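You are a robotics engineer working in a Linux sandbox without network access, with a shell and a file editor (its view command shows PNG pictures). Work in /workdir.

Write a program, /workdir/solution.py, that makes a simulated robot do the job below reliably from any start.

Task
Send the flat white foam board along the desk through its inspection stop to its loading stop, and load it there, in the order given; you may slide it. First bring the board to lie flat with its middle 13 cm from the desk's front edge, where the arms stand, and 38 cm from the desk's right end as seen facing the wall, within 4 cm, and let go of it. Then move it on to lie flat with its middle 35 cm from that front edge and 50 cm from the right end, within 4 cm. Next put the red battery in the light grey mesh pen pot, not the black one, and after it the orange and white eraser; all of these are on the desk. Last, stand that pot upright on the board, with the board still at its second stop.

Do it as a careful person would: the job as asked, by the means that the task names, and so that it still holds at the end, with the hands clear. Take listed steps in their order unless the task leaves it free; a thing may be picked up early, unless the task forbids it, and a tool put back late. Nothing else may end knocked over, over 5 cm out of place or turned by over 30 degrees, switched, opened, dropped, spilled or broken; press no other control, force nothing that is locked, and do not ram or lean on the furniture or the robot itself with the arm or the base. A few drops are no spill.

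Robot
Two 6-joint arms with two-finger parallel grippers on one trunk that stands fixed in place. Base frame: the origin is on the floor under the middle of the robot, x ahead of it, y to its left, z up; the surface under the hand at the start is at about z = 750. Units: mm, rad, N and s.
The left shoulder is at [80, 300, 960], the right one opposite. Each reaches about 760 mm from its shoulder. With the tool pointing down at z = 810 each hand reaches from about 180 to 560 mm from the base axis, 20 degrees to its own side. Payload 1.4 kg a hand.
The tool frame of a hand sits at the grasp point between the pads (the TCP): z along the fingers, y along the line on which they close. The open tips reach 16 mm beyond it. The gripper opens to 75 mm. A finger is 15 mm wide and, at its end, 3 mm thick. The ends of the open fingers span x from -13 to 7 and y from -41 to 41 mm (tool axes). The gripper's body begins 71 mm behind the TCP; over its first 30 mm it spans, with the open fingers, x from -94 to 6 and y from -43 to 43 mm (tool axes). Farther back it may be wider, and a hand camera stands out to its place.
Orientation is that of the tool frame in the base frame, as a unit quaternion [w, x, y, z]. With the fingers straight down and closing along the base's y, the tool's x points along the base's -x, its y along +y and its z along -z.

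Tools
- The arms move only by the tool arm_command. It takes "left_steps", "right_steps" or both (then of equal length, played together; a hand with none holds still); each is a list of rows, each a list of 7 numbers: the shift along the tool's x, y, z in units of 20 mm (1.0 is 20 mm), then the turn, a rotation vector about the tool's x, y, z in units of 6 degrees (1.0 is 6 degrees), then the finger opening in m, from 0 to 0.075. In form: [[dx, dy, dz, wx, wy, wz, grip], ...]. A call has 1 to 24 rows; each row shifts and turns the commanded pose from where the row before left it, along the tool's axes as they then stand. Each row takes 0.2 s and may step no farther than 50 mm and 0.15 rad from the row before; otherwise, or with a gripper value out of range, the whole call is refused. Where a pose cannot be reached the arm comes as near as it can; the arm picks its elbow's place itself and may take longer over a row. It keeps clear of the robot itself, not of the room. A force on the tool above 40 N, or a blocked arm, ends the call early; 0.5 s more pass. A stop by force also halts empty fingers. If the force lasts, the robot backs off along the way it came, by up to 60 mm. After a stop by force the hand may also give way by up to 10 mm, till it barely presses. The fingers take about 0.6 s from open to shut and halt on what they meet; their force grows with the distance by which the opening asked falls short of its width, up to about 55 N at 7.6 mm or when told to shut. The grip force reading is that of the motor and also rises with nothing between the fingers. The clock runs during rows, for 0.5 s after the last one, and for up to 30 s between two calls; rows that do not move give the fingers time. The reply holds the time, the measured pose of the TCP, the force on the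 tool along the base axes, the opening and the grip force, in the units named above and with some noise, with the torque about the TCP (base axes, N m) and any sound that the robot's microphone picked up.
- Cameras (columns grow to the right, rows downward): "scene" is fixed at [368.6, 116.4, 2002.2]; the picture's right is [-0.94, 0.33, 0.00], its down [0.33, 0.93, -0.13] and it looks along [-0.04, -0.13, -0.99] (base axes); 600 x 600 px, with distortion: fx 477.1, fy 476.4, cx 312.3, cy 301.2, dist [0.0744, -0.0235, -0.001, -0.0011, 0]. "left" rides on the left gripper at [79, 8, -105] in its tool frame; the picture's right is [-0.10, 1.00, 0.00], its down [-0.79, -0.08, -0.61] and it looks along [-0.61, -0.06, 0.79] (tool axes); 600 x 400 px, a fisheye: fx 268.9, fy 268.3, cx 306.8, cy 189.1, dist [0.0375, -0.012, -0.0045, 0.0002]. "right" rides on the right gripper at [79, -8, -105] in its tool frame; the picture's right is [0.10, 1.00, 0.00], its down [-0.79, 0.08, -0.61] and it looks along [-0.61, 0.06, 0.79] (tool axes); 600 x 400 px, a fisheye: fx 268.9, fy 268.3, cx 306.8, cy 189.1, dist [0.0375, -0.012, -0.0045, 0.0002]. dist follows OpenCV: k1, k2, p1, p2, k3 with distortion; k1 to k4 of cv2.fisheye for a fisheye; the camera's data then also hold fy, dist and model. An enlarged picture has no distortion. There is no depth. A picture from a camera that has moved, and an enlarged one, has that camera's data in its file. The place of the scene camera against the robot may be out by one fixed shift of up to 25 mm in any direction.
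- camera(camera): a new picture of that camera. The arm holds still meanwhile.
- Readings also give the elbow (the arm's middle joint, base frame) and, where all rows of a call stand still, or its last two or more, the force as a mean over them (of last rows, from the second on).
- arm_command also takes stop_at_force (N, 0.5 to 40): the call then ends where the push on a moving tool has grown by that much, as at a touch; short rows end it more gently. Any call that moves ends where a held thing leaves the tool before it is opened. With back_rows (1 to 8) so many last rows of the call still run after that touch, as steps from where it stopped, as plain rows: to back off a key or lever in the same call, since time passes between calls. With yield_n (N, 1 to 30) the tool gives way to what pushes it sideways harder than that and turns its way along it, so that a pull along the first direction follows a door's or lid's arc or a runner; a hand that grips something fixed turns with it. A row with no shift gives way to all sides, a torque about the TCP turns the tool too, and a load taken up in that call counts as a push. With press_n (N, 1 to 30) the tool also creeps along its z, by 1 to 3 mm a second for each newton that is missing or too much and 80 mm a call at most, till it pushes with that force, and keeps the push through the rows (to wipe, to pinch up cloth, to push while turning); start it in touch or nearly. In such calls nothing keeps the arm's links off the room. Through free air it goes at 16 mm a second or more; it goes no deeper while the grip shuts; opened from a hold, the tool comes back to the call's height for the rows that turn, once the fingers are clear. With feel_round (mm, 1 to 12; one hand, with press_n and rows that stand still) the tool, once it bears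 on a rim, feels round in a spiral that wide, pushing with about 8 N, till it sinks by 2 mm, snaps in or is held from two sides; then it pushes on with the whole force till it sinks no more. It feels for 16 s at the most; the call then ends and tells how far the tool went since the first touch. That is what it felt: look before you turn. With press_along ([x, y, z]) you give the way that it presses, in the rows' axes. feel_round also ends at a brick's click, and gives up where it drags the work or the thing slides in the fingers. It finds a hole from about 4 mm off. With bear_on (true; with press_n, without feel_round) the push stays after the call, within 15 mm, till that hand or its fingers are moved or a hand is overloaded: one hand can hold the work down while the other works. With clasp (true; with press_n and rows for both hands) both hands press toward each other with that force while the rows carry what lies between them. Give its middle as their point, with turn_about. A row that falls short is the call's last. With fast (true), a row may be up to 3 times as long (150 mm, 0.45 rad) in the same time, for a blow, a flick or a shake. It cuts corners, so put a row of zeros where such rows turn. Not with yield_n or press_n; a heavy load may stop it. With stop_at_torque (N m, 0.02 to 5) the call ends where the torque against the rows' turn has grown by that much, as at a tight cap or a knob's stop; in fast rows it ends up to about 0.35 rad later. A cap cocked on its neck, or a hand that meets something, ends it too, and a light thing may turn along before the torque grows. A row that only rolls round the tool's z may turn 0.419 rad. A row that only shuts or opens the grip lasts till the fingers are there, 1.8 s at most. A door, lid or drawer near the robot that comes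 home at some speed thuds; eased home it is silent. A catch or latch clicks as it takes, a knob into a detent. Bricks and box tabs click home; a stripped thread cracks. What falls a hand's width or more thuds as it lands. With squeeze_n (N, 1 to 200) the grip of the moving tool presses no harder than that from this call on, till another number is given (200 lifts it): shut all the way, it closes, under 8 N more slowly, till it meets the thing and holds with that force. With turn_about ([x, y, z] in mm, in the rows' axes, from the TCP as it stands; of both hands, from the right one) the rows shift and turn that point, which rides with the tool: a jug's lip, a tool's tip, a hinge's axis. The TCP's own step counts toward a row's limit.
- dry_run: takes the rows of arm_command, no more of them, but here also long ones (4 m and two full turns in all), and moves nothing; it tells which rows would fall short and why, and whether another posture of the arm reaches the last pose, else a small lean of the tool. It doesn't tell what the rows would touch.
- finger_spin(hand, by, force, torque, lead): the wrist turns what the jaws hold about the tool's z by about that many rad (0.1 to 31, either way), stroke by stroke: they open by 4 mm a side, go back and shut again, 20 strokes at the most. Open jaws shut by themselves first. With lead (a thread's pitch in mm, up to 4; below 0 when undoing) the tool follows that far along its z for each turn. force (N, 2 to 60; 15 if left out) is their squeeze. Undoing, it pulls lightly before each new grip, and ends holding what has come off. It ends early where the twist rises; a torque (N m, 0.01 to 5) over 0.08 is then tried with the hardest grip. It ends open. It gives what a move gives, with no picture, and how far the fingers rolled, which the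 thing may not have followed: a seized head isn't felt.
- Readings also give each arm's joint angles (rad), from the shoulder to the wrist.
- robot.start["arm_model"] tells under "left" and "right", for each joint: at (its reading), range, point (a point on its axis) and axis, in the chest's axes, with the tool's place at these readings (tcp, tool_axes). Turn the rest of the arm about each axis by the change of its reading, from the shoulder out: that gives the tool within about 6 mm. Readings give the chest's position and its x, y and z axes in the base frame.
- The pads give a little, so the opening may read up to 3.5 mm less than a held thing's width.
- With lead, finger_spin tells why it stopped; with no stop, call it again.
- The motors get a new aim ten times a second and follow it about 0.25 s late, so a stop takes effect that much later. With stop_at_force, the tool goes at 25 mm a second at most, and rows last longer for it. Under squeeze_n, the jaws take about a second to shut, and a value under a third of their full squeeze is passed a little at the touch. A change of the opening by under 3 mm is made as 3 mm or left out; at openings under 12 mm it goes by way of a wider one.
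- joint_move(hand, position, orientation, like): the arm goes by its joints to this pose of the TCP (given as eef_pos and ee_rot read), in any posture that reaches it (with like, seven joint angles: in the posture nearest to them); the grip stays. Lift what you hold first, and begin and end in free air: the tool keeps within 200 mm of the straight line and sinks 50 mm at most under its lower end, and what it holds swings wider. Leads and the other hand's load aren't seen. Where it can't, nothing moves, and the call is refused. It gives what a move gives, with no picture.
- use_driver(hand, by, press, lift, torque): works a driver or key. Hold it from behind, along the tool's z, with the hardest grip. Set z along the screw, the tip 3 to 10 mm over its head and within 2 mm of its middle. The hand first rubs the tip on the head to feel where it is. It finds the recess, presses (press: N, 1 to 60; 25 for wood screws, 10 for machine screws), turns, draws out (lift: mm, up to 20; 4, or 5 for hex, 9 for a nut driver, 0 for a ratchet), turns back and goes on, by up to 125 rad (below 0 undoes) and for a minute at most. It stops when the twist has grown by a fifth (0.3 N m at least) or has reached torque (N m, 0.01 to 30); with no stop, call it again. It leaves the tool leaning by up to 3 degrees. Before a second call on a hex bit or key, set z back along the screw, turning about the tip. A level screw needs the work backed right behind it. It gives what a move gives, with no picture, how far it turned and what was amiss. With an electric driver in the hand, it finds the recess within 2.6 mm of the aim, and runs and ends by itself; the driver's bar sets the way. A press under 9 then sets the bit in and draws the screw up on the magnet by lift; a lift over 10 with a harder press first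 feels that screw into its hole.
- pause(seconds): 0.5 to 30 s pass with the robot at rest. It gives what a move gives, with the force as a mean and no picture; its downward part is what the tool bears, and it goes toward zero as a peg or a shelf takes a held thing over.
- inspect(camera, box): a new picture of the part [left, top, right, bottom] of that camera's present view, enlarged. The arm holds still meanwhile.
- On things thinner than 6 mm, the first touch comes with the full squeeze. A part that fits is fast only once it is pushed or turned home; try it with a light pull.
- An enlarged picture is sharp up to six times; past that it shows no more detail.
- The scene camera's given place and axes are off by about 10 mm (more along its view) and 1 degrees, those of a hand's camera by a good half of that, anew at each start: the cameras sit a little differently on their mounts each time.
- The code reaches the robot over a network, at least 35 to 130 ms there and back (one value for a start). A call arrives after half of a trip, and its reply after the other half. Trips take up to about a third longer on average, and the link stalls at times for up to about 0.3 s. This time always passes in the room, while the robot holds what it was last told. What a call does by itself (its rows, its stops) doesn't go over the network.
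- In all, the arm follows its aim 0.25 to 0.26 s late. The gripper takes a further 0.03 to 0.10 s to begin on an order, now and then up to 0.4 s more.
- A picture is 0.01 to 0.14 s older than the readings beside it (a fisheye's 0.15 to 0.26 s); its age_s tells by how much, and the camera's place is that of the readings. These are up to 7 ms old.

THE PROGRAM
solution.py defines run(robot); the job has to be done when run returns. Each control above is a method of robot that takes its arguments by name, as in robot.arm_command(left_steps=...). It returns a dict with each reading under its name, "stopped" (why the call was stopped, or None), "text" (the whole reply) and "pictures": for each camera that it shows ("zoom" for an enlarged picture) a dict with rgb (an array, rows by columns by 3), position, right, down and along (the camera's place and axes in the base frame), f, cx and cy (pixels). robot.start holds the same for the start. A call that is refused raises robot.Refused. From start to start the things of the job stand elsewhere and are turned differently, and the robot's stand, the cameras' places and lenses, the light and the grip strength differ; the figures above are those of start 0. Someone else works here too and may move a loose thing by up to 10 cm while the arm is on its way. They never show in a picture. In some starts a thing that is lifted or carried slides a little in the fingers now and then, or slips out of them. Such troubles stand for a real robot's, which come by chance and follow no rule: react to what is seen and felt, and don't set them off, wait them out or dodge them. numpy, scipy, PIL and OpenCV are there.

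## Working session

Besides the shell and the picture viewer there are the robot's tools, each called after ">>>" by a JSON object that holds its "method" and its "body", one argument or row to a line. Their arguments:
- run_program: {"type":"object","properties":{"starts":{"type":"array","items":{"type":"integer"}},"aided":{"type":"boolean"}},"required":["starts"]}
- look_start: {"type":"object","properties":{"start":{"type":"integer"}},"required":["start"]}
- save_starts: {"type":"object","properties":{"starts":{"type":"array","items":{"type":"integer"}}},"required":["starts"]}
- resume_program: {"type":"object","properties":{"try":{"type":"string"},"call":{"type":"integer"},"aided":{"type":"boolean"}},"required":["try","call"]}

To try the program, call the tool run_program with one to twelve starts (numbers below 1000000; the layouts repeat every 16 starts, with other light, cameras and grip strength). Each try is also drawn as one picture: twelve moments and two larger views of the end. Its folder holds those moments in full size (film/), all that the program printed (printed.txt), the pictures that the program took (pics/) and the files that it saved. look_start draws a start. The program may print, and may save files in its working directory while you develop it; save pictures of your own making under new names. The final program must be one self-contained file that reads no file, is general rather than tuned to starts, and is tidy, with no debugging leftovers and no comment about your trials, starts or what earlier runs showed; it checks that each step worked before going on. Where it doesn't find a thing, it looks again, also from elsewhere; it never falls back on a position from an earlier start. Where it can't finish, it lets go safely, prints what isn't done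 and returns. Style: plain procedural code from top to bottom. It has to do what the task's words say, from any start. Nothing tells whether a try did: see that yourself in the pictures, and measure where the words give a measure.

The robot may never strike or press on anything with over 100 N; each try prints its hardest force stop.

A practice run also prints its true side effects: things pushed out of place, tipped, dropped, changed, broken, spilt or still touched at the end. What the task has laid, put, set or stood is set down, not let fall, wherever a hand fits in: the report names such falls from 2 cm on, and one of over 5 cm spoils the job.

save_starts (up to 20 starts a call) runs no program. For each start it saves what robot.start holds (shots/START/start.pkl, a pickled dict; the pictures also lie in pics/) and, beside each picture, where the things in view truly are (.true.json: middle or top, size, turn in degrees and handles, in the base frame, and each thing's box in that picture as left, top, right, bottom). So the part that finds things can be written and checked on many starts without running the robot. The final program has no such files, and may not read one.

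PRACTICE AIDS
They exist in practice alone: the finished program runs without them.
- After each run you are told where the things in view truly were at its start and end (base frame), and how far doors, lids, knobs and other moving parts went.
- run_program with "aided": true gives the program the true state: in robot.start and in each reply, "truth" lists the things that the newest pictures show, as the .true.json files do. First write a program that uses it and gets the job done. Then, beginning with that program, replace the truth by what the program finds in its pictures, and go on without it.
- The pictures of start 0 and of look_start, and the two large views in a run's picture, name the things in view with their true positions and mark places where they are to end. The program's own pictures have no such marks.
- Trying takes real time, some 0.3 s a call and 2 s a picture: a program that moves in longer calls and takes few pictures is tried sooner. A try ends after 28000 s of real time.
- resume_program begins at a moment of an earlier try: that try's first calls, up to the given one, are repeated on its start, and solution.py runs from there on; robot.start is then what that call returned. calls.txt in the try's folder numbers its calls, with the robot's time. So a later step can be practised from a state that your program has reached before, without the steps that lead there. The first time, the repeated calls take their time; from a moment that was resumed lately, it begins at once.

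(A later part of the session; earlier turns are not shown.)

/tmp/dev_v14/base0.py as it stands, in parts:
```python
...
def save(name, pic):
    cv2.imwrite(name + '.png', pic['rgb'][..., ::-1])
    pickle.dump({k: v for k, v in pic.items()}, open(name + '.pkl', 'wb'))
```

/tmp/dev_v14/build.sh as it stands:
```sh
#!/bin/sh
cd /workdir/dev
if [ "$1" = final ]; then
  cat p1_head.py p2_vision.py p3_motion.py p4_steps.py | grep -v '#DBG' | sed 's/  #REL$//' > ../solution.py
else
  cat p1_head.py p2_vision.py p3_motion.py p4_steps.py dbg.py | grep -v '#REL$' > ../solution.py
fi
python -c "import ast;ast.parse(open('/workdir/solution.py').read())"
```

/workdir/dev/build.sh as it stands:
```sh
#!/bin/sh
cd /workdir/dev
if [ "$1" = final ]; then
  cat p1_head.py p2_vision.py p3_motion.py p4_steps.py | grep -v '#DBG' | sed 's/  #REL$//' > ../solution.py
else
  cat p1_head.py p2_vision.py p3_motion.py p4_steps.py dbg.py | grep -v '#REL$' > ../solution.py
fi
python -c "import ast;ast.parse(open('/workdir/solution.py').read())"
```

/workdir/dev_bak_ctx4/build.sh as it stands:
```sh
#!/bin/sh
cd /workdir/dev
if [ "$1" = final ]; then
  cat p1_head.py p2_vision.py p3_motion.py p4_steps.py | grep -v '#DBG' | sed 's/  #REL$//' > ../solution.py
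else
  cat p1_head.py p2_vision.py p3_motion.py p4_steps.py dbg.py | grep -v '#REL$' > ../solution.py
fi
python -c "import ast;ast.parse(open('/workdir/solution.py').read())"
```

>>> {"method": "run_program", "body": {
  "starts": [100,101,102,103,104,105,106,107,108,109,110,111]
}}

```text
start 100: the program ran to its end; ended at 736 s after 438 calls; force stops 0; side effects: water bowl tipped; spilled 639 ml or g; spilled 21 ml, which were soaked up; water bowl was pushed out of place; something was spilt; picture: runs/020_start100/film.png
truly, at the start (base frame, mm): foam lid middle [434.0, -406.0, 764.0], turned 6.0 degrees; desk front strip top [415.0, 25.0, 750.0], turned -90.0 degrees; wide desk top top [720.0, -20.0, 750.0], turned -90.0 degrees; aa battery middle [324.0, 275.0, 757.0], turned 76.0 degrees; pen pot top [487.0, 164.0, 754.0], turned -125.0 degrees; eraser middle [550.0, 292.0, 756.0], turned 75.0 degrees; pen pot middle [487.0, 164.0, 799.0], turned -125.0 degrees; sponge middle [650.0, -430.0, 766.0]; water bowl middle [710.0, 290.0, 812.0], turned -90.0 degrees; upholstery brush middle [717.0, -405.0, 770.0], turned -90.0 degrees; paper scrap middle [751.0, -410.0, 753.0], turned 110.0 degrees; paper scrap middle [775.0, -350.0, 753.0], turned -90.0 degrees; paper scrap middle [775.0, -440.0, 753.0], turned 10.0 degrees; paper scrap middle [810.0, -385.0, 754.0], turned -40.0 degrees; white dry wipe middle [690.0, 614.0, 752.0], its own corners [[585.0, 689.0, 751.0], [587.0, 689.0, 752.0], [786.0, 699.0, 751.0], [782.0, 700.0, 751.0]], 52% lying open
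truly, at the end (base frame, mm): foam lid middle [633.0, -84.0, 764.0], turned 6.0 degrees; desk front strip top [415.0, 25.0, 750.0], turned -90.0 degrees; wide desk top top [720.0, -20.0, 750.0], turned -90.0 degrees; aa battery middle [487.0, 166.0, 761.0], turned 160.0 degrees; pen pot top [489.0, 163.0, 754.0], turned -125.0 degrees; eraser middle [544.0, 293.0, 756.0], turned 78.0 degrees; pen pot middle [489.0, 163.0, 799.0], turned -125.0 degrees
truly, parts that move: peg leg turns from 0 (shut) to 11 (open) degrees: -0 at the start, -0 to -0 on the way, -0 at the end; peg leg turns from 0 (shut) to 11 (open) degrees: -0 at the start, -0 to -0 on the way, -0 at the end; peg leg turns from 0 (shut) to 11 (open) degrees: -0 at the start, -0 to -0 on the way, -0 at the end; peg leg turns from 0 (shut) to 11 (open) degrees: -0 at the start, -0 to -0 on the way, -0 at the end; peg leg turns from 0 (shut) to 11 (open) degrees: -0 at the start, -0 to -0 on the way, -0 at the end; carton flap turns from 0 (shut) to 150 (open) degrees: -0 at the start, -0 to -0 on the way, -0 at the end
Not done: put the eraser in the pot; stand the pot on the board; keep both items in the pot

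start 101: the program ran to its end; ended at 246 s after 127 calls; force stops 0; side effects: none; picture: runs/020_start101/film.png
truly, at the start (base frame, mm): foam lid middle [361.0, -302.0, 764.0], turned -177.0 degrees; desk front strip top [415.0, 25.0, 750.0], turned -90.0 degrees; wide desk top top [720.0, -20.0, 750.0], turned -90.0 degrees; aa battery middle [388.0, 353.0, 757.0], turned 60.0 degrees; pen pot top [491.0, 188.0, 754.0], turned -33.0 degrees; eraser middle [368.0, 152.0, 756.0], turned 178.0 degrees; pen pot middle [491.0, 188.0, 799.0], turned -33.0 degrees; sponge middle [650.0, -430.0, 766.0]; water bowl middle [710.0, 290.0, 812.0], turned -90.0 degrees; upholstery brush middle [717.0, -405.0, 770.0], turned -90.0 degrees; white dry wipe middle [690.0, 614.0, 752.0], its own corners [[585.0, 689.0, 751.0], [587.0, 689.0, 752.0], [786.0, 699.0, 751.0], [782.0, 700.0, 751.0]], 52% lying open
truly, at the end (base frame, mm): foam lid middle [637.0, -77.0, 764.0], turned -177.0 degrees; desk front strip top [415.0, 25.0, 750.0], turned -90.0 degrees; wide desk top top [720.0, -20.0, 750.0], turned -90.0 degrees; aa battery middle [652.0, -68.0, 789.0], turned -60.0 degrees; pen pot top [641.0, -73.0, 782.0], turned -67.0 degrees; eraser middle [635.0, -72.0, 793.0], turned 112.0 degrees; pen pot middle [641.0, -73.0, 827.0], turned -67.0 degrees
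truly, parts that move: peg leg turns from 0 (shut) to 11 (open) degrees: -0 at the start, -0 to -0 on the way, -0 at the end; peg leg turns from 0 (shut) to 11 (open) degrees: -0 at the start, -0 to -0 on the way, -0 at the end; peg leg turns from 0 (shut) to 11 (open) degrees: -0 at the start, -0 to -0 on the way, -0 at the end; peg leg turns from 0 (shut) to 11 (open) degrees: -0 at the start, -0 to -0 on the way, -0 at the end; peg leg turns from 0 (shut) to 11 (open) degrees: -0 at the start, -0 to -0 on the way, -0 at the end
All done.

start 102: the program ran to its end; ended at 243 s after 136 calls; force stops 0; side effects: none; picture: runs/020_start102/film.png
truly, at the start (base frame, mm): foam lid middle [324.0, -433.0, 764.0], turned 104.0 degrees; desk front strip top [365.0, 25.0, 750.0], turned -90.0 degrees; wide desk top top [670.0, -20.0, 750.0], turned -90.0 degrees; aa battery middle [466.0, 462.0, 757.0], turned 40.0 degrees; pen pot top [331.0, 135.0, 754.0], turned -56.0 degrees; eraser middle [266.0, 268.0, 756.0], turned -30.0 degrees; pen pot middle [331.0, 135.0, 799.0], turned -56.0 degrees; sponge middle [600.0, -430.0, 766.0]; water bowl middle [660.0, 290.0, 812.0], turned -90.0 degrees; upholstery brush middle [667.0, -405.0, 770.0], turned -90.0 degrees; white dry wipe middle [640.0, 614.0, 752.0], its own corners [[535.0, 689.0, 751.0], [537.0, 689.0, 752.0], [736.0, 699.0, 751.0], [732.0, 700.0, 751.0]], 52% lying open
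truly, at the end (base frame, mm): foam lid middle [584.0, -77.0, 764.0], turned 105.0 degrees; desk front strip top [365.0, 25.0, 750.0], turned -90.0 degrees; wide desk top top [670.0, -20.0, 750.0], turned -90.0 degrees; aa battery middle [580.0, -76.0, 789.0], turned 152.0 degrees; pen pot top [587.0, -63.0, 782.0], turned -106.0 degrees; eraser middle [594.0, -56.0, 793.0], turned -44.0 degrees; pen pot middle [587.0, -63.0, 827.0], turned -106.0 degrees
truly, parts that move: peg leg turns from 0 (shut) to 11 (open) degrees: -0 at the start, -0 to -0 on the way, -0 at the end; peg leg turns from 0 (shut) to 11 (open) degrees: -0 at the start, -0 to -0 on the way, -0 at the end; peg leg turns from 0 (shut) to 11 (open) degrees: -0 at the start, -0 to -0 on the way, -0 at the end; peg leg turns from 0 (shut) to 11 (open) degrees: -0 at the start, -0 to -0 on the way, -0 at the end; peg leg turns from 0 (shut) to 11 (open) degrees: -0 at the start, -0 to -0 on the way, -0 at the end
All done.

start 103: the program ran to its end; ended at 243 s after 124 calls; force stops 0; side effects: none; picture: runs/020_start103/film.png
truly, at the start (base frame, mm): foam lid middle [444.0, -371.0, 764.0], turned -97.0 degrees; desk front strip top [415.0, 75.0, 750.0], turned -90.0 degrees; wide desk top top [720.0, 30.0, 750.0], turned -90.0 degrees; aa battery middle [486.0, 456.0, 757.0], turned 137.0 degrees; pen pot top [509.0, 161.0, 754.0], turned 7.0 degrees; eraser middle [324.0, 262.0, 756.0], turned -173.0 degrees; pen pot middle [509.0, 161.0, 799.0], turned 7.0 degrees; water bowl middle [710.0, 340.0, 812.0], turned -90.0 degrees; sponge middle [650.0, -380.0, 766.0]; upholstery brush middle [717.0, -355.0, 770.0], turned -90.0 degrees
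truly, at the end (base frame, mm): foam lid middle [630.0, -27.0, 764.0], turned -96.0 degrees; desk front strip top [415.0, 75.0, 750.0], turned -90.0 degrees; wide desk top top [720.0, 30.0, 750.0], turned -90.0 degrees; aa battery middle [644.0, -7.0, 789.0], turned -17.0 degrees; pen pot top [639.0, -25.0, 782.0], turned -10.0 degrees; eraser middle [639.0, -28.0, 788.0], turned 163.0 degrees; pen pot middle [639.0, -25.0, 827.0], turned -10.0 degrees
truly, parts that move: peg leg turns from 0 (shut) to 11 (open) degrees: -0 at the start, -0 to -0 on the way, -0 at the end; peg leg turns from 0 (shut) to 11 (open) degrees: -0 at the start, -0 to -0 on the way, -0 at the end; peg leg turns from 0 (shut) to 11 (open) degrees: -0 at the start, -0 to -0 on the way, -0 at the end; peg leg turns from 0 (shut) to 11 (open) degrees: -0 at the start, -0 to -0 on the way, -0 at the end; peg leg turns from 0 (shut) to 11 (open) degrees: -0 at the start, -0 to -0 on the way, -0 at the end
All done.

start 104: the program ran to its end; ended at 266 s after 144 calls; force stops 0; side effects: none; picture: runs/020_start104/film.png
truly, at the start (base frame, mm): foam lid middle [417.0, -363.0, 764.0], turned -164.0 degrees; desk front strip top [415.0, 25.0, 750.0], turned -90.0 degrees; wide desk top top [720.0, -20.0, 750.0], turned -90.0 degrees; aa battery middle [523.0, 445.0, 757.0], turned -78.0 degrees; pen pot top [517.0, 148.0, 754.0], turned -167.0 degrees; eraser middle [395.0, 231.0, 756.0], turned 169.0 degrees; pen pot middle [517.0, 148.0, 799.0], turned -167.0 degrees; sponge middle [650.0, -430.0, 766.0]; water bowl middle [710.0, 290.0, 812.0], turned -90.0 degrees; upholstery brush middle [717.0, -405.0, 770.0], turned -90.0 degrees; paper scrap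 middle [751.0, -410.0, 753.0], turned 110.0 degrees; paper scrap middle [775.0, -350.0, 753.0], turned -90.0 degrees; paper scrap middle [775.0, -440.0, 753.0], turned 10.0 degrees; paper scrap middle [810.0, -385.0, 754.0], turned -40.0 degrees; white dry wipe middle [690.0, 614.0, 752.0], its own corners [[585.0, 689.0, 751.0], [587.0, 689.0, 752.0], [786.0, 699.0, 751.0], [782.0, 700.0, 751.0]], 52% lying open
truly, at the end (base frame, mm): foam lid middle [634.0, -82.0, 764.0], turned -164.0 degrees; desk front strip top [415.0, 25.0, 750.0], turned -90.0 degrees; wide desk top top [720.0, -20.0, 750.0], turned -90.0 degrees; aa battery middle [651.0, -69.0, 789.0], turned 107.0 degrees; pen pot top [639.0, -72.0, 782.0], turned 164.0 degrees; eraser middle [635.0, -76.0, 793.0], turned 118.0 degrees; pen pot middle [639.0, -72.0, 827.0], turned 164.0 degrees
truly, parts that move: peg leg turns from 0 (shut) to 11 (open) degrees: -0 at the start, -0 to -0 on the way, -0 at the end; peg leg turns from 0 (shut) to 11 (open) degrees: -0 at the start, -0 to -0 on the way, -0 at the end; peg leg turns from 0 (shut) to 11 (open) degrees: -0 at the start, -0 to -0 on the way, -0 at the end; peg leg turns from 0 (shut) to 11 (open) degrees: -0 at the start, -0 to -0 on the way, -0 at the end; peg leg turns from 0 (shut) to 11 (open) degrees: -0 at the start, -0 to -0 on the way, -0 at the end
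All done.

start 105: the program ran to its end; ended at 281 s after 145 calls; force stops 0; side effects: none; picture: runs/020_start105/film.png
truly, at the start (base frame, mm): foam lid middle [413.0, -430.0, 764.0], turned -110.0 degrees; desk front strip top [365.0, -25.0, 750.0], turned -90.0 degrees; wide desk top top [670.0, -70.0, 750.0], turned -90.0 degrees; aa battery middle [307.0, 333.0, 757.0], turned -79.0 degrees; pen pot top [411.0, 162.0, 754.0], turned -80.0 degrees; eraser middle [309.0, 202.0, 756.0], turned -70.0 degrees; pen pot middle [411.0, 162.0, 799.0], turned -80.0 degrees; water bowl middle [660.0, 240.0, 812.0], turned -90.0 degrees; sponge middle [600.0, -480.0, 766.0]; upholstery brush middle [667.0, -455.0, 770.0], turned -90.0 degrees; paper scrap middle [701.0, -460.0, 753.0], turned 110.0 degrees; white dry wipe middle [640.0, 564.0, 752.0], its own corners [[535.0, 639.0, 751.0], [537.0, 639.0, 752.0], [736.0, 649.0, 751.0], [732.0, 650.0, 751.0]], 52% lying open; paper scrap middle [750.0, -540.0, 754.0], turned 60.0 degrees
truly, at the end (base frame, mm): foam lid middle [578.0, -123.0, 764.0], turned -109.0 degrees; desk front strip top [365.0, -25.0, 750.0], turned -90.0 degrees; wide desk top top [670.0, -70.0, 750.0], turned -90.0 degrees; aa battery middle [605.0, -138.0, 807.0], turned -80.0 degrees; pen pot top [591.0, -115.0, 782.0], turned -114.0 degrees; eraser middle [594.0, -113.0, 788.0], turned 166.0 degrees; pen pot middle [591.0, -115.0, 827.0], turned -114.0 degrees
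truly, parts that move: peg leg turns from 0 (shut) to 11 (open) degrees: -0 at the start, -0 to -0 on the way, -0 at the end; peg leg turns from 0 (shut) to 11 (open) degrees: -0 at the start, -0 to -0 on the way, -0 at the end; peg leg turns from 0 (shut) to 11 (open) degrees: -0 at the start, -0 to -0 on the way, -0 at the end; peg leg turns from 0 (shut) to 11 (open) degrees: -0 at the start, -0 to -0 on the way, -0 at the end; peg leg turns from 0 (shut) to 11 (open) degrees: -0 at the start, -0 to -0 on the way, -0 at the end
All done.

start 106: the program ran to its end; ended at 260 s after 135 calls; force stops 0; side effects: none; picture: runs/020_start106/film.png
truly, at the start (base frame, mm): foam lid middle [465.0, -318.0, 764.0], turned 179.0 degrees; desk front strip top [415.0, 25.0, 750.0], turned -90.0 degrees; wide desk top top [720.0, -20.0, 750.0], turned -90.0 degrees; aa battery middle [358.0, 255.0, 757.0], turned 24.0 degrees; pen pot top [509.0, 170.0, 754.0], turned 66.0 degrees; eraser middle [394.0, 112.0, 756.0], turned -98.0 degrees; pen pot middle [509.0, 170.0, 799.0], turned 66.0 degrees; sponge middle [650.0, -430.0, 766.0]; water bowl middle [710.0, 290.0, 812.0], turned -90.0 degrees; upholstery brush middle [717.0, -405.0, 770.0], turned -90.0 degrees; white dry wipe middle [690.0, 614.0, 752.0], its own corners [[585.0, 689.0, 751.0], [587.0, 689.0, 752.0], [786.0, 699.0, 751.0], [782.0, 700.0, 751.0]], 52% lying open
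truly, at the end (base frame, mm): foam lid middle [630.0, -81.0, 764.0], turned 179.0 degrees; desk front strip top [415.0, 25.0, 750.0], turned -90.0 degrees; wide desk top top [720.0, -20.0, 750.0], turned -90.0 degrees; aa battery middle [642.0, -64.0, 789.0], turned -148.0 degrees; pen pot top [650.0, -74.0, 782.0], turned 47.0 degrees; eraser middle [657.0, -77.0, 797.0], turned -105.0 degrees; pen pot middle [650.0, -74.0, 827.0], turned 47.0 degrees
truly, parts that move: peg leg turns from 0 (shut) to 11 (open) degrees: -0 at the start, -0 to -0 on the way, -0 at the end; peg leg turns from 0 (shut) to 11 (open) degrees: -0 at the start, -0 to -0 on the way, -0 at the end; peg leg turns from 0 (shut) to 11 (open) degrees: -0 at the start, -0 to -0 on the way, -0 at the end; peg leg turns from 0 (shut) to 11 (open) degrees: -0 at the start, -0 to -0 on the way, -0 at the end
All done.

start 107: the program ran to its end; ended at 251 s after 133 calls; force stops 0; side effects: none; picture: runs/020_start107/film.png
truly, at the start (base frame, mm): foam lid middle [312.0, -250.0, 764.0], turned -84.0 degrees; desk front strip top [365.0, 75.0, 750.0], turned -90.0 degrees; wide desk top top [670.0, 30.0, 750.0], turned -90.0 degrees; aa battery middle [449.0, 384.0, 757.0], turned -165.0 degrees; pen pot top [316.0, 142.0, 754.0], turned -118.0 degrees; eraser middle [498.0, 285.0, 756.0], turned 84.0 degrees; pen pot middle [316.0, 142.0, 799.0], turned -118.0 degrees; sponge middle [600.0, -380.0, 766.0]; water bowl middle [660.0, 340.0, 812.0], turned -90.0 degrees; upholstery brush middle [667.0, -355.0, 770.0], turned -90.0 degrees
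truly, at the end (base frame, mm): foam lid middle [586.0, -33.0, 764.0], turned -84.0 degrees; desk front strip top [365.0, 75.0, 750.0], turned -90.0 degrees; wide desk top top [670.0, 30.0, 750.0], turned -90.0 degrees; aa battery middle [603.0, -36.0, 789.0], turned 95.0 degrees; pen pot top [600.0, -30.0, 782.0], turned -164.0 degrees; eraser middle [588.0, -32.0, 793.0], turned 98.0 degrees; pen pot middle [600.0, -30.0, 827.0], turned -164.0 degrees
truly, parts that move: peg leg turns from 0 (shut) to 11 (open) degrees: -0 at the start, -0 to -0 on the way, -0 at the end; peg leg turns from 0 (shut) to 11 (open) degrees: -0 at the start, -0 to -0 on the way, -0 at the end; peg leg turns from 0 (shut) to 11 (open) degrees: -0 at the start, -0 to -0 on the way, -0 at the end; peg leg turns from 0 (shut) to 11 (open) degrees: -0 at the start, -0 to -0 on the way, -0 at the end
All done.

start 108: the program ran to its end; ended at 252 s after 130 calls; force stops 0; side effects: none; picture: runs/020_start108/film.png
truly, at the start (base frame, mm): foam lid middle [345.0, -359.0, 764.0], turned -17.0 degrees; desk front strip top [365.0, 75.0, 750.0], turned -90.0 degrees; wide desk top top [670.0, 30.0, 750.0], turned -90.0 degrees; aa battery middle [270.0, 341.0, 757.0], turned 162.0 degrees; pen pot top [455.0, 176.0, 754.0], turned -67.0 degrees; eraser middle [355.0, 296.0, 756.0], turned -46.0 degrees; pen pot middle [455.0, 176.0, 799.0], turned -67.0 degrees; sponge middle [600.0, -380.0, 766.0]; water bowl middle [660.0, 340.0, 812.0], turned -90.0 degrees; upholstery brush middle [667.0, -355.0, 770.0], turned -90.0 degrees; paper scrap middle [725.0, -300.0, 753.0], turned -90.0 degrees; paper scrap middle [725.0, -390.0, 753.0], turned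 10.0 degrees; paper scrap middle [760.0, -335.0, 754.0], turned -40.0 degrees; paper scrap middle [750.0, -440.0, 754.0], turned 60.0 degrees
truly, at the end (base frame, mm): foam lid middle [584.0, -28.0, 764.0], turned -17.0 degrees; desk front strip top [365.0, 75.0, 750.0], turned -90.0 degrees; wide desk top top [670.0, 30.0, 750.0], turned -90.0 degrees; aa battery middle [575.0, -51.0, 789.0], turned 149.0 degrees; pen pot top [585.0, -35.0, 782.0], turned -75.0 degrees; eraser middle [585.0, -32.0, 788.0], turned -32.0 degrees; pen pot middle [585.0, -35.0, 827.0], turned -75.0 degrees
truly, parts that move: peg leg turns from 0 (shut) to 11 (open) degrees: -0 at the start, -0 to -0 on the way, -0 at the end; peg leg turns from 0 (shut) to 11 (open) degrees: -0 at the start, -0 to -0 on the way, -0 at the end; peg leg turns from 0 (shut) to 11 (open) degrees: -0 at the start, -0 to -0 on the way, -0 at the end; peg leg turns from 0 (shut) to 11 (open) degrees: -0 at the start, -0 to -0 on the way, -0 at the end; peg leg turns from 0 (shut) to 11 (open) degrees: -0 at the start, -0 to -0 on the way, -0 at the end
All done.

start 109: the program ran to its end; ended at 246 s after 128 calls; force stops 0; side effects: none; picture: runs/020_start109/film.png
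truly, at the start (base frame, mm): foam lid middle [448.0, -321.0, 764.0], turned -82.0 degrees; desk front strip top [415.0, 75.0, 750.0], turned -90.0 degrees; wide desk top top [720.0, 30.0, 750.0], turned -90.0 degrees; aa battery middle [525.0, 344.0, 757.0], turned 94.0 degrees; pen pot top [447.0, 278.0, 754.0], turned 89.0 degrees; eraser middle [340.0, 187.0, 756.0], turned 168.0 degrees; pen pot middle [447.0, 278.0, 799.0], turned 89.0 degrees; sponge middle [650.0, -380.0, 766.0]; water bowl middle [710.0, 340.0, 812.0], turned -90.0 degrees; upholstery brush middle [717.0, -355.0, 770.0], turned -90.0 degrees
truly, at the end (base frame, mm): foam lid middle [637.0, -29.0, 764.0], turned -81.0 degrees; desk front strip top [415.0, 75.0, 750.0], turned -90.0 degrees; wide desk top top [720.0, 30.0, 750.0], turned -90.0 degrees; aa battery middle [622.0, -35.0, 789.0], turned -65.0 degrees; pen pot top [639.0, -28.0, 782.0], turned 47.0 degrees; eraser middle [643.0, -24.0, 793.0], turned 126.0 degrees; pen pot middle [639.0, -28.0, 827.0], turned 47.0 degrees
truly, parts that move: peg leg turns from 0 (shut) to 11 (open) degrees: -0 at the start, -0 to -0 on the way, -0 at the end; peg leg turns from 0 (shut) to 11 (open) degrees: -0 at the start, -0 to -0 on the way, -0 at the end; peg leg turns from 0 (shut) to 11 (open) degrees: -0 at the start, -0 to -0 on the way, -0 at the end; peg leg turns from 0 (shut) to 11 (open) degrees: -0 at the start, -0 to -0 on the way, -0 at the end; peg leg turns from 0 (shut) to 11 (open) degrees: -0 at the start, -0 to -0 on the way, -0 at the end
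All done.

start 110: the program ran to its end; ended at 298 s after 167 calls; force stops 0; side effects: none; picture: runs/020_start110/film.png
truly, at the start (base frame, mm): foam lid middle [371.0, -469.0, 764.0], turned -68.0 degrees; desk front strip top [415.0, -25.0, 750.0], turned -90.0 degrees; wide desk top top [720.0, -70.0, 750.0], turned -90.0 degrees; aa battery middle [498.0, 192.0, 757.0], turned -20.0 degrees; pen pot top [514.0, 103.0, 754.0], turned -35.0 degrees; eraser middle [387.0, 69.0, 756.0], turned -42.0 degrees; pen pot middle [514.0, 103.0, 799.0], turned -35.0 degrees; water bowl middle [710.0, 240.0, 812.0], turned -90.0 degrees; sponge middle [650.0, -480.0, 766.0]; upholstery brush middle [717.0, -455.0, 770.0], turned -90.0 degrees; paper scrap middle [775.0, -400.0, 753.0], turned -90.0 degrees; white dry wipe middle [690.0, 564.0, 752.0], its own corners [[585.0, 639.0, 751.0], [587.0, 639.0, 752.0], [786.0, 649.0, 751.0], [782.0, 650.0, 751.0]], 52% lying open
truly, at the end (base frame, mm): foam lid middle [634.0, -126.0, 764.0], turned -68.0 degrees; desk front strip top [415.0, -25.0, 750.0], turned -90.0 degrees; wide desk top top [720.0, -70.0, 750.0], turned -90.0 degrees; aa battery middle [652.0, -116.0, 789.0], turned -45.0 degrees; pen pot top [639.0, -127.0, 782.0], turned -58.0 degrees; eraser middle [633.0, -131.0, 788.0], turned -60.0 degrees; pen pot middle [639.0, -127.0, 827.0], turned -58.0 degrees
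truly, parts that move: peg leg turns from 0 (shut) to 11 (open) degrees: -0 at the start, -0 to -0 on the way, -0 at the end; peg leg turns from 0 (shut) to 11 (open) degrees: -0 at the start, -0 to -0 on the way, -0 at the end; peg leg turns from 0 (shut) to 11 (open) degrees: -0 at the start, -0 to -0 on the way, -0 at the end; peg leg turns from 0 (shut) to 11 (open) degrees: -0 at the start, -0 to -0 on the way, -0 at the end; peg leg turns from 0 (shut) to 11 (open) degrees: -0 at the start, -0 to -0 on the way, -0 at the end
All done.

start 111: the program ran to its end; ended at 232 s after 119 calls; force stops 0; side effects: none; picture: runs/020_start111/film.png
truly, at the start (base frame, mm): foam lid middle [445.0, -416.0, 764.0], turned -93.0 degrees; desk front strip top [365.0, -25.0, 750.0], turned -90.0 degrees; wide desk top top [670.0, -70.0, 750.0], turned -90.0 degrees; aa battery middle [465.0, 175.0, 757.0], turned 113.0 degrees; pen pot top [396.0, 32.0, 754.0], turned -26.0 degrees; eraser middle [265.0, 273.0, 756.0], turned -176.0 degrees; pen pot middle [396.0, 32.0, 799.0], turned -26.0 degrees; water bowl middle [660.0, 240.0, 812.0], turned -90.0 degrees; sponge middle [600.0, -480.0, 766.0]; upholstery brush middle [667.0, -455.0, 770.0], turned -90.0 degrees; white dry wipe middle [640.0, 564.0, 752.0], its own corners [[535.0, 639.0, 751.0], [537.0, 639.0, 752.0], [736.0, 649.0, 751.0], [732.0, 650.0, 751.0]], 52% lying open
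truly, at the end (base frame, mm): foam lid middle [581.0, -128.0, 764.0], turned -93.0 degrees; desk front strip top [365.0, -25.0, 750.0], turned -90.0 degrees; wide desk top top [670.0, -70.0, 750.0], turned -90.0 degrees; aa battery middle [569.0, -134.0, 789.0], turned 119.0 degrees; pen pot top [585.0, -125.0, 782.0], turned -66.0 degrees; eraser middle [588.0, -126.0, 788.0], turned 118.0 degrees; pen pot middle [585.0, -125.0, 827.0], turned -66.0 degrees
truly, parts that move: peg leg turns from 0 (shut) to 11 (open) degrees: -0 at the start, -0 to -0 on the way, -0 at the end; peg leg turns from 0 (shut) to 11 (open) degrees: -0 at the start, -0 to -0 on the way, -0 at the end; peg leg turns from 0 (shut) to 11 (open) degrees: -0 at the start, -0 to -0 on the way, -0 at the end; peg leg turns from 0 (shut) to 11 (open) degrees: -0 at the start, -0 to -0 on the way, -0 at the end; peg leg turns from 0 (shut) to 11 (open) degrees: -0 at the start, -0 to -0 on the way, -0 at the end
All done.
```

View /workdir/runs/020_start100/film.png

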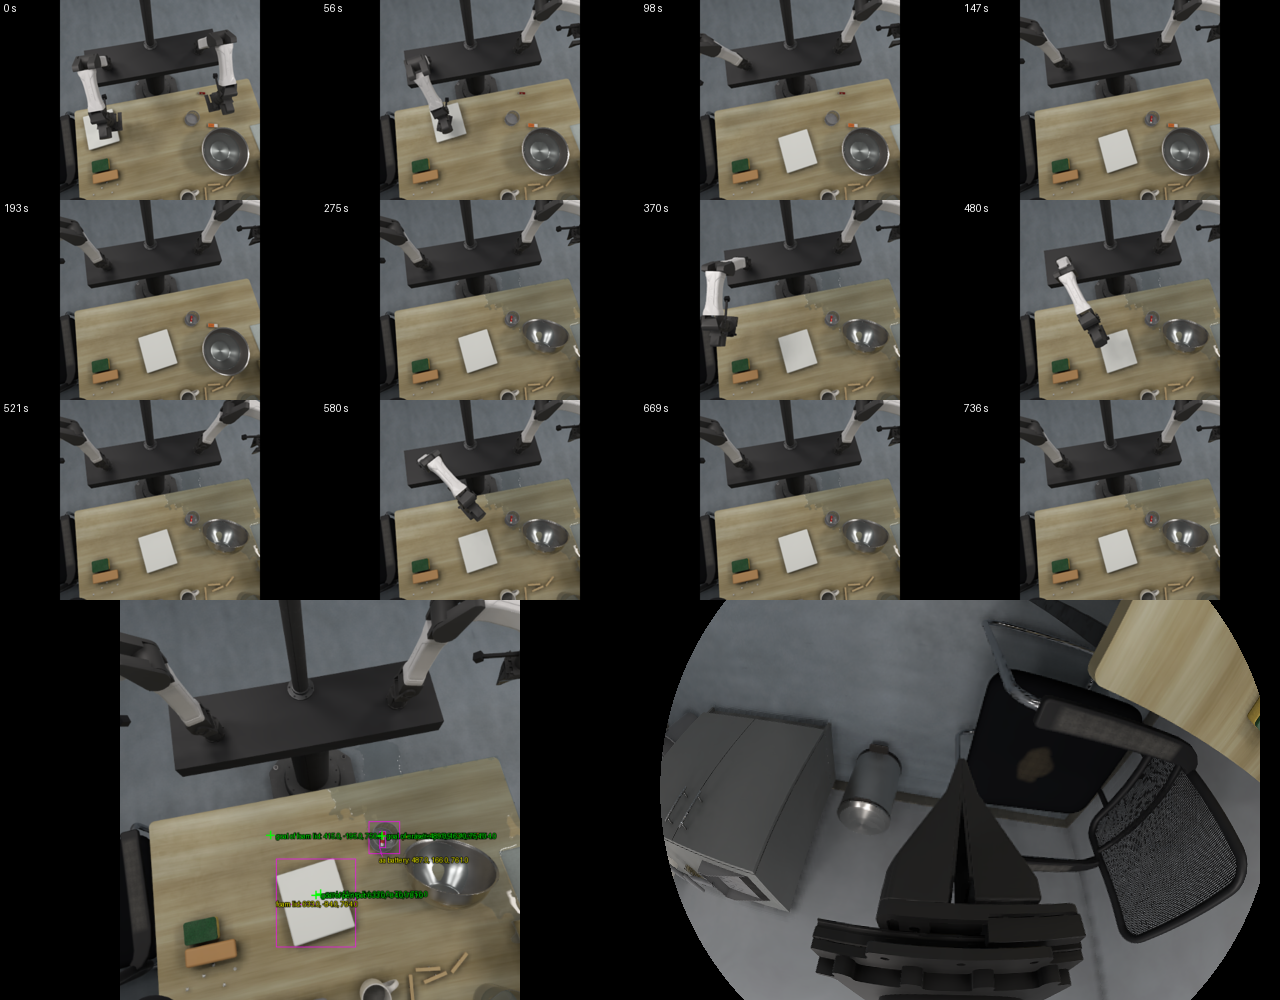

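```bash
cd /workdir/runs/020_start100; ls; ls pics | wc -l; cat printed.txt; sed -n 80,200p calls.txt | cut -c1-200
```

```text
calls.txt
film
film.png
pics
printed.txt
solution.py
328
Not done: put the eraser in the pot; stand the pot on the board; keep both items in the pot
80 170.2 s arm_command
81 170.2 s camera
82 171.8 s inspect
83 172.3 s inspect
84 172.4 s inspect
85 179.0 s arm_command
86 180.3 s arm_command
87 181.1 s arm_command
88 182.5 s arm_command
89 183.4 s arm_command
90 185.6 s arm_command
91 191.0 s arm_command
92 192.5 s arm_command
93 192.6 s camera
94 194.5 s inspect
95 195.0 s inspect
96 195.1 s inspect
97 201.9 s arm_command
98 203.2 s arm_command
99 204.0 s arm_command
100 205.2 s arm_command
101 206.1 s arm_command
102 206.9 s arm_command
103 207.9 s arm_command
104 208.0 s camera
105 213.7 s arm_command
106 215.7 s arm_command
107 215.7 s inspect
108 215.8 s camera
109 221.6 s arm_command
110 221.7 s camera
111 223.3 s arm_command
112 224.0 s arm_command
113 224.1 s camera
114 227.4 s arm_command
115 228.2 s arm_command
116 228.3 s camera
117 231.0 s arm_command
118 231.7 s arm_command
119 231.8 s camera
120 235.4 s arm_command
121 235.5 s camera
122 239.5 s arm_command
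123 245.1 s arm_command
124 245.9 s arm_command
125 245.9 s camera
126 247.5 s arm_command
127 248.3 s arm_command
128 248.3 s camera
129 251.2 s arm_command
130 252.0 s arm_command
131 252.1 s camera
132 253.7 s arm_command
133 254.4 s arm_command
134 254.5 s camera
135 257.8 s arm_command
136 263.4 s arm_command
137 264.7 s arm_command
138 265.6 s arm_command
139 266.8 s arm_command
140 267.6 s arm_command
141 267.7 s camera
142 273.3 s arm_command
143 274.8 s arm_command
144 275.0 s inspect
145 275.1 s camera
146 280.8 s arm_command
147 280.9 s camera
148 282.3 s arm_command
149 283.1 s arm_command
150 283.1 s camera
151 286.1 s arm_command
152 286.8 s arm_command
153 286.9 s camera
154 289.5 s arm_command
155 290.2 s arm_command
156 290.3 s camera
157 294.0 s arm_command
158 294.0 s camera
159 298.1 s arm_command
160 303.5 s arm_command
161 304.3 s arm_command
162 304.3 s camera
163 305.9 s arm_command
164 306.7 s arm_command
165 306.7 s camera
166 309.5 s arm_command
167 310.3 s arm_command
168 310.3 s camera
169 311.9 s arm_command
170 312.8 s arm_command
171 312.9 s camera
172 316.1 s arm_command
173 322.1 s arm_command
174 323.4 s arm_command
175 324.2 s arm_command
176 325.4 s arm_command
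177 326.1 s arm_command
178 326.2 s camera
179 331.8 s arm_command
180 333.3 s arm_command
181 333.5 s inspect
182 333.6 s camera
183 339.0 s arm_command
184 339.1 s camera
185 340.5 s arm_command
186 341.2 s arm_command
187 341.3 s camera
188 344.2 s arm_command
189 344.9 s arm_command
190 345.0 s camera
191 347.6 s arm_command
192 348.3 s arm_command
193 348.4 s camera
194 351.4 s arm_command
195 351.5 s camera
196 355.1 s arm_command
197 360.6 s arm_command
198 361.3 s arm_command
199 361.4 s camera
200 363.1 s arm_command
```

```bash
cd /workdir/dev; cp ../solution.py ../final_v1.py; sh build.sh; cat lg.sh
```

```text
#!/bin/sh
# lg.sh RUN FROM_PATTERN N
grep -v PIC /workdir/runs/$1/log.txt | grep -v " peg" | sed "s/np.float64//g; s/np.int64//g; s/array//g; s/'//g; s/  */ /g; s/\[ /[/g; s/ \]/]/g" | cut -c1-${4:-165} | grep -m1 -A${3:-30} -E "$2"
```

>>> {"method": "run_program", "body": {
  "starts": [100],
  "aided": true
}}

```text
start 100: the program ran to its end; ended at 237 s after 127 calls; force stops 0; side effects: none; picture: runs/021_start100/film.png
truly, at the start (base frame, mm): foam lid middle [434.0, -406.0, 764.0], turned 6.0 degrees; desk front strip top [415.0, 25.0, 750.0], turned -90.0 degrees; wide desk top top [720.0, -20.0, 750.0], turned -90.0 degrees; aa battery middle [324.0, 275.0, 757.0], turned 76.0 degrees; pen pot top [487.0, 164.0, 754.0], turned -125.0 degrees; eraser middle [550.0, 292.0, 756.0], turned 75.0 degrees; pen pot middle [487.0, 164.0, 799.0], turned -125.0 degrees; sponge middle [650.0, -430.0, 766.0]; water bowl middle [710.0, 290.0, 812.0], turned -90.0 degrees; upholstery brush middle [717.0, -405.0, 770.0], turned -90.0 degrees; paper scrap middle [751.0, -410.0, 753.0], turned 110.0 degrees; paper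 scrap middle [775.0, -350.0, 753.0], turned -90.0 degrees; paper scrap middle [775.0, -440.0, 753.0], turned 10.0 degrees; paper scrap middle [810.0, -385.0, 754.0], turned -40.0 degrees; white dry wipe middle [690.0, 614.0, 752.0], its own corners [[585.0, 689.0, 751.0], [587.0, 689.0, 752.0], [786.0, 699.0, 751.0], [782.0, 700.0, 751.0]], 52% lying open
truly, at the end (base frame, mm): foam lid middle [635.0, -84.0, 764.0], turned 6.0 degrees; desk front strip top [415.0, 25.0, 750.0], turned -90.0 degrees; wide desk top top [720.0, -20.0, 750.0], turned -90.0 degrees; aa battery middle [633.0, -97.0, 789.0], turned 144.0 degrees; pen pot top [644.0, -81.0, 782.0], turned -143.0 degrees; eraser middle [648.0, -79.0, 793.0], turned -34.0 degrees; pen pot middle [644.0, -81.0, 827.0], turned -143.0 degrees
truly, parts that move: peg leg turns from 0 (shut) to 11 (open) degrees: -0 at the start, -0 to -0 on the way, -0 at the end; peg leg turns from 0 (shut) to 11 (open) degrees: -0 at the start, -0 to -0 on the way, -0 at the end; peg leg turns from 0 (shut) to 11 (open) degrees: -0 at the start, -0 to -0 on the way, -0 at the end; peg leg turns from 0 (shut) to 11 (open) degrees: -0 at the start, -0 to -0 on the way, -0 at the end; peg leg turns from 0 (shut) to 11 (open) degrees: -0 at the start, -0 to -0 on the way, -0 at the end
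All done.
t 236.7 calls 127
```

```bash
cd /workdir/dev; sh lg.sh 021_start100 "DONE put the battery" 45 220; sed -n 60,104p ../runs/020_start100/calls.txt | tr '\n' ';'; ls ../runs/020_start100/pics | head -90 | tr '\n' ' '
```

```text
 136.1 DONE put the battery in the pot
 140.5 mv 69 l 19 [109.3 592. 958.8 80.4 9.8 -0.4] F [2.2 1.9 -0.8] o 0.00 
 140.5 find board [643.1 -90.3 750.] 5.84 score 0.71 0.00 err [7.4 8.1] true [634.0, -85.0, 764.0] y6.0 t0
 140.5 find bowl [723.4 292.8 750.] 0.00 score 0.62 0.00 err [9.5 16.6] true [710.0, 290.0, 812.0] y-90.0 t0
 140.5 find pot [494.6 163.6 750.] 0.00 score 0.65 0.00 err [3.5 12.1] true [488.0, 164.0, 799.0] y-125.0 t0
 140.5 find eraser [558.8 294. 750.] 77.68 score 0.74 0.00 err [4.9 14.9] true [550.0, 292.0, 756.0] y75.0 t0
 140.5 find pot [495. 165.1 750.] 0.00 score 0.76 0.00 err [3.9 13.6] true [488.0, 164.0, 799.0] y-125.0 t0
 140.5 find eraser [559.6 294.4 750.] 75.13 score 0.85 0.00 err [5.6 15.3] true [550.0, 292.0, 756.0] y75.0 t0
 140.5 plan eraser {hand: left, opening: (40.0), pose: ([557.4, 298.2, 770.5, 99.1, -35. , -9.]), cost: (55.1)}
 148.9 mv 73 l 28 [516.7 398.6 932.9 95.8 -27.3 -8.3] F [1. 0.5 1.4] o 40.10 
 150.2 mv 74 l 28 [556.3 301.5 914.7 99.4 -34. -8.1] F [-1.5 -0.7 -0.8] o 40.10 
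 151.1 mv 75 l 1 [557. 297.9 920.3 99.2 -35.4 -9.] F [9.2 3.4 0.3] o 40.10 
 152.4 mv 76 l 3 [560.5 297.9 859.4 97.8 -35.5 -11.2] F [-6.4 -1.6 1.9] o 40.10 
 153.1 mv 77 l 1 [558.2 298. 845.5 99.4 -34.6 -9.1] F [0.9 0.1 1.2] o 40.10 
 153.1 find eraser [556.7 294.7 750.] 76.00 score 0.82 0.00 err [2.8 15.6] true [550.0, 292.0, 756.0] y75.0 t0
 153.1 same [556.7 294.7 750.] score 0.82
 153.1 confirm eraser offset [-2.7 0.3 -0.2] off 2.89
 155.3 mv 79 l 3 [557.5 297.8 798.1 99.4 -34.7 -8.5] F [-0.8 0.6 2.4] o 40.10 
 155.3 find eraser [558.4 295.3 750.] 75.94 score 0.87 0.00 err [4.5 16.2] true [550.0, 292.0, 756.0] y75.0 t0
 155.3 same [558.4 295.3 750.] score 0.87
 155.3 confirm eraser offset [-1. 0.8 -0.1] off 1.45
 155.3 TRUE 81 eraser [550.0, 292.0, 756.0] -> [553.0, 291.0, 758.0] tilt 13
 159.9 mv 81 l 11 [561.1 297.1 772.9 98.9 -35.5 -9.7] F [0.6 -0.8 2.7] o 40.10 [press_n] 
 162.7 mv 82 l 11 [562.6 294.7 772.3 98.2 -36.6 -10.3] F [-4. -1.3 7.6] o 40.10 [press_n] 
 162.7 TRUE 83 eraser [554.0, 290.0, 759.0] -> [558.0, 287.0, 758.0] tilt 11
 163.8 mv 83 l 1 [564. 294.5 772.9 97.8 -36.6 -11.] F [-1.8 0. 4.9] o 23.30 
 163.8 item touch 1.84 width 23.30 xy [6.6 -3.6]
 163.8 TRUE 84 eraser [558.0, 287.0, 758.0] -> [549.0, 288.0, 767.0] tilt 14
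 165.3 mv 84 l 5 [555.7 294.8 784.2 100. -35.4 -7.5] F [4.3 1.8 -1.7] o 23.30 
 165.3 plan pot {hand: left, opening: (0), pose: ([483.3, 168.7, 836.6, -17.2, 22. , 0.]), cost: (0.0)}
 165.3 TRUE 85 eraser [549.0, 288.0, 767.0] -> [453.0, 182.0, 922.0] tilt 58
 170.7 mv 85 l 25 [453.9 184.6 939.1 -10.8 18.4 0.3] F [5.5 -0.8 0.] o 23.00 
 170.7 TRUE 86 eraser [453.0, 182.0, 922.0] -> [447.0, 178.0, 924.0] tilt 61
 171.5 mv 86 l 25 [447.7 180.3 941.1 -17.1 21.2 0.6] F [5.7 -1.5 1.2] o 23.00 
 171.5 find pot [496.1 164.4 750.] 0.00 score 0.76 7.61 err [5. 13.] true [488.0, 164.0, 799.0] y-125.0 t0
 171.5 same [496. 164.4 750.] score 0.76
 171.5 confirm pot offset [1. -0.6 7.7] off 1.20
 171.5 TRUE 88 eraser [447.0, 178.0, 924.0] -> [486.0, 163.0, 899.0] tilt 62
 173.7 mv 88 l 3 [485.6 166.9 907.1 -17.1 23.6 -0.] F [0.1 0.8 2.6] o 23.00 
 173.7 TRUE 89 eraser [486.0, 163.0, 899.0] -> [483.0, 164.0, 886.0] tilt 61
 174.4 mv 89 l 1 [483. 168.2 894.7 -17.4 22. -0.1] F [0.1 0. 1.] o 23.00 
 174.4 find pot [494.9 167.1 750.] 0.00 score 0.80 -1.86 err [3.8 15.6] true [488.0, 164.0, 799.0] y-125.0 t0
 174.4 same [495. 167.1 750.] score 0.80
 174.4 confirm pot offset [-0.1 2. -1.9] off 1.99
 174.4 TRUE 91 eraser [483.0, 164.0, 886.0] -> [482.0, 164.0, 827.0] tilt 61
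 178.4 mv 91 l 7 [481.9 166.1 836.7 -17.4 21.8 0.] F [-3.2 1.3 1.4] o 23.00 [stop_at_force] 
60 131.9 s arm_command;61 132.0 s camera;62 136.4 s arm_command;63 136.4 s camera;64 139.1 s arm_command;65 140.7 s arm_command;66 141.9 s arm_command;67 142.7 s arm_command;68 142.7 s camera;69 147.1 s arm_command;70 147.2 s camera;71 149.1 s inspect;72 149.6 s inspect;73 156.7 s arm_command;74 158.2 s arm_command;75 159.0 s arm_command;76 160.1 s arm_command;77 161.1 s arm_command;78 163.3 s arm_command;79 168.6 s arm_command;80 170.2 s arm_command;81 170.2 s camera;82 171.8 s inspect;83 172.3 s inspect;84 172.4 s inspect;85 179.0 s arm_command;86 180.3 s arm_command;87 181.1 s arm_command;88 182.5 s arm_command;89 183.4 s arm_command;90 185.6 s arm_command;91 191.0 s arm_command;92 192.5 s arm_command;93 192.6 s camera;94 194.5 s inspect;95 195.0 s inspect;96 195.1 s inspect;97 201.9 s arm_command;98 203.2 s arm_command;99 204.0 s arm_command;100 205.2 s arm_command;101 206.1 s arm_command;102 206.9 s arm_command;103 207.9 s arm_command;104 208.0 s camera;000_left.json 000_left.png 000_right.json 000_right.png 000_scene.json 000_scene.png 004_scene.json 004_scene.png 005_zoom.json 005_zoom.png 008_left.json 008_left.png 012_right.json 012_right.png 015_zoom.json 015_zoom.png 017_right.json 017_right.png 020_right.json 020_right.png 031_zoom.json 031_zoom.png 032_zoom.json 032_zoom.png 036_right.json 036_right.png 038_right.json 038_right.png 041_right.json 041_right.png 054_zoom.json 054_zoom.png 055_scene.json 055_scene.png 056_zoom.json 056_zoom.png 057_zoom.json 057_zoom.png 062_left.json 062_left.png 064_left.json 064_left.png 075_left.json 075_left.png 078_left.json 078_left.png 081_left.json 081_left.png 086_left.json 086_left.png 089_scene.json 089_scene.png 090_zoom.json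 090_zoom.png 091_zoom.json 091_zoom.png 102_scene.json 102_scene.png 103_zoom.json 103_zoom.png 104_zoom.json 104_zoom.png 105_zoom.json 105_zoom.png 116_scene.json 116_scene.png 117_zoom.json 117_zoom.png 118_zoom.json 118_zoom.png 119_zoom.json 119_zoom.png 128_left.json 128_left.png 132_zoom.json 132_zoom.png 133_scene.json 133_scene.png 135_left.json 135_left.png 138_left.json 138_left.png 142_left.json 142_left.png 145_left.json 145_left.png 147_left.json 147_left.png 152_right.json 152_right.png 
```

```bash
cd /workdir/runs/020_start100/pics; python - <<'E'
from PIL import Image
import json
fs=['104_zoom','118_zoom','128_left','132_zoom']
ims=[Image.open(f+'.png').convert('RGB') for f in fs]
W=600
ims=[i.resize((W,int(i.height*W/i.width))) for i in ims]
m=Image.new('RGB',(2*W,2*W))
for k,i in enumerate(ims): m.paste(i,((k%2)*W,(k//2)*W))
m.save('/tmp/m.png')
print(json.load(open('128_left.json')))
E
```

```text
{'position': [527.9, 282.3, 959.3], 'right': [-0.975, -0.1362, -0.1758], 'down': [-0.1516, 0.9854, 0.0772], 'along': [0.1627, 0.102, -0.9814], 'f': 268.9, 'cx': 306.8, 'cy': 189.1, 'fy': 268.3, 'dist': [0.0375, -0.012, -0.0045, 0.0002], 'model': 'fisheye', 'age_s': 0.228}
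```

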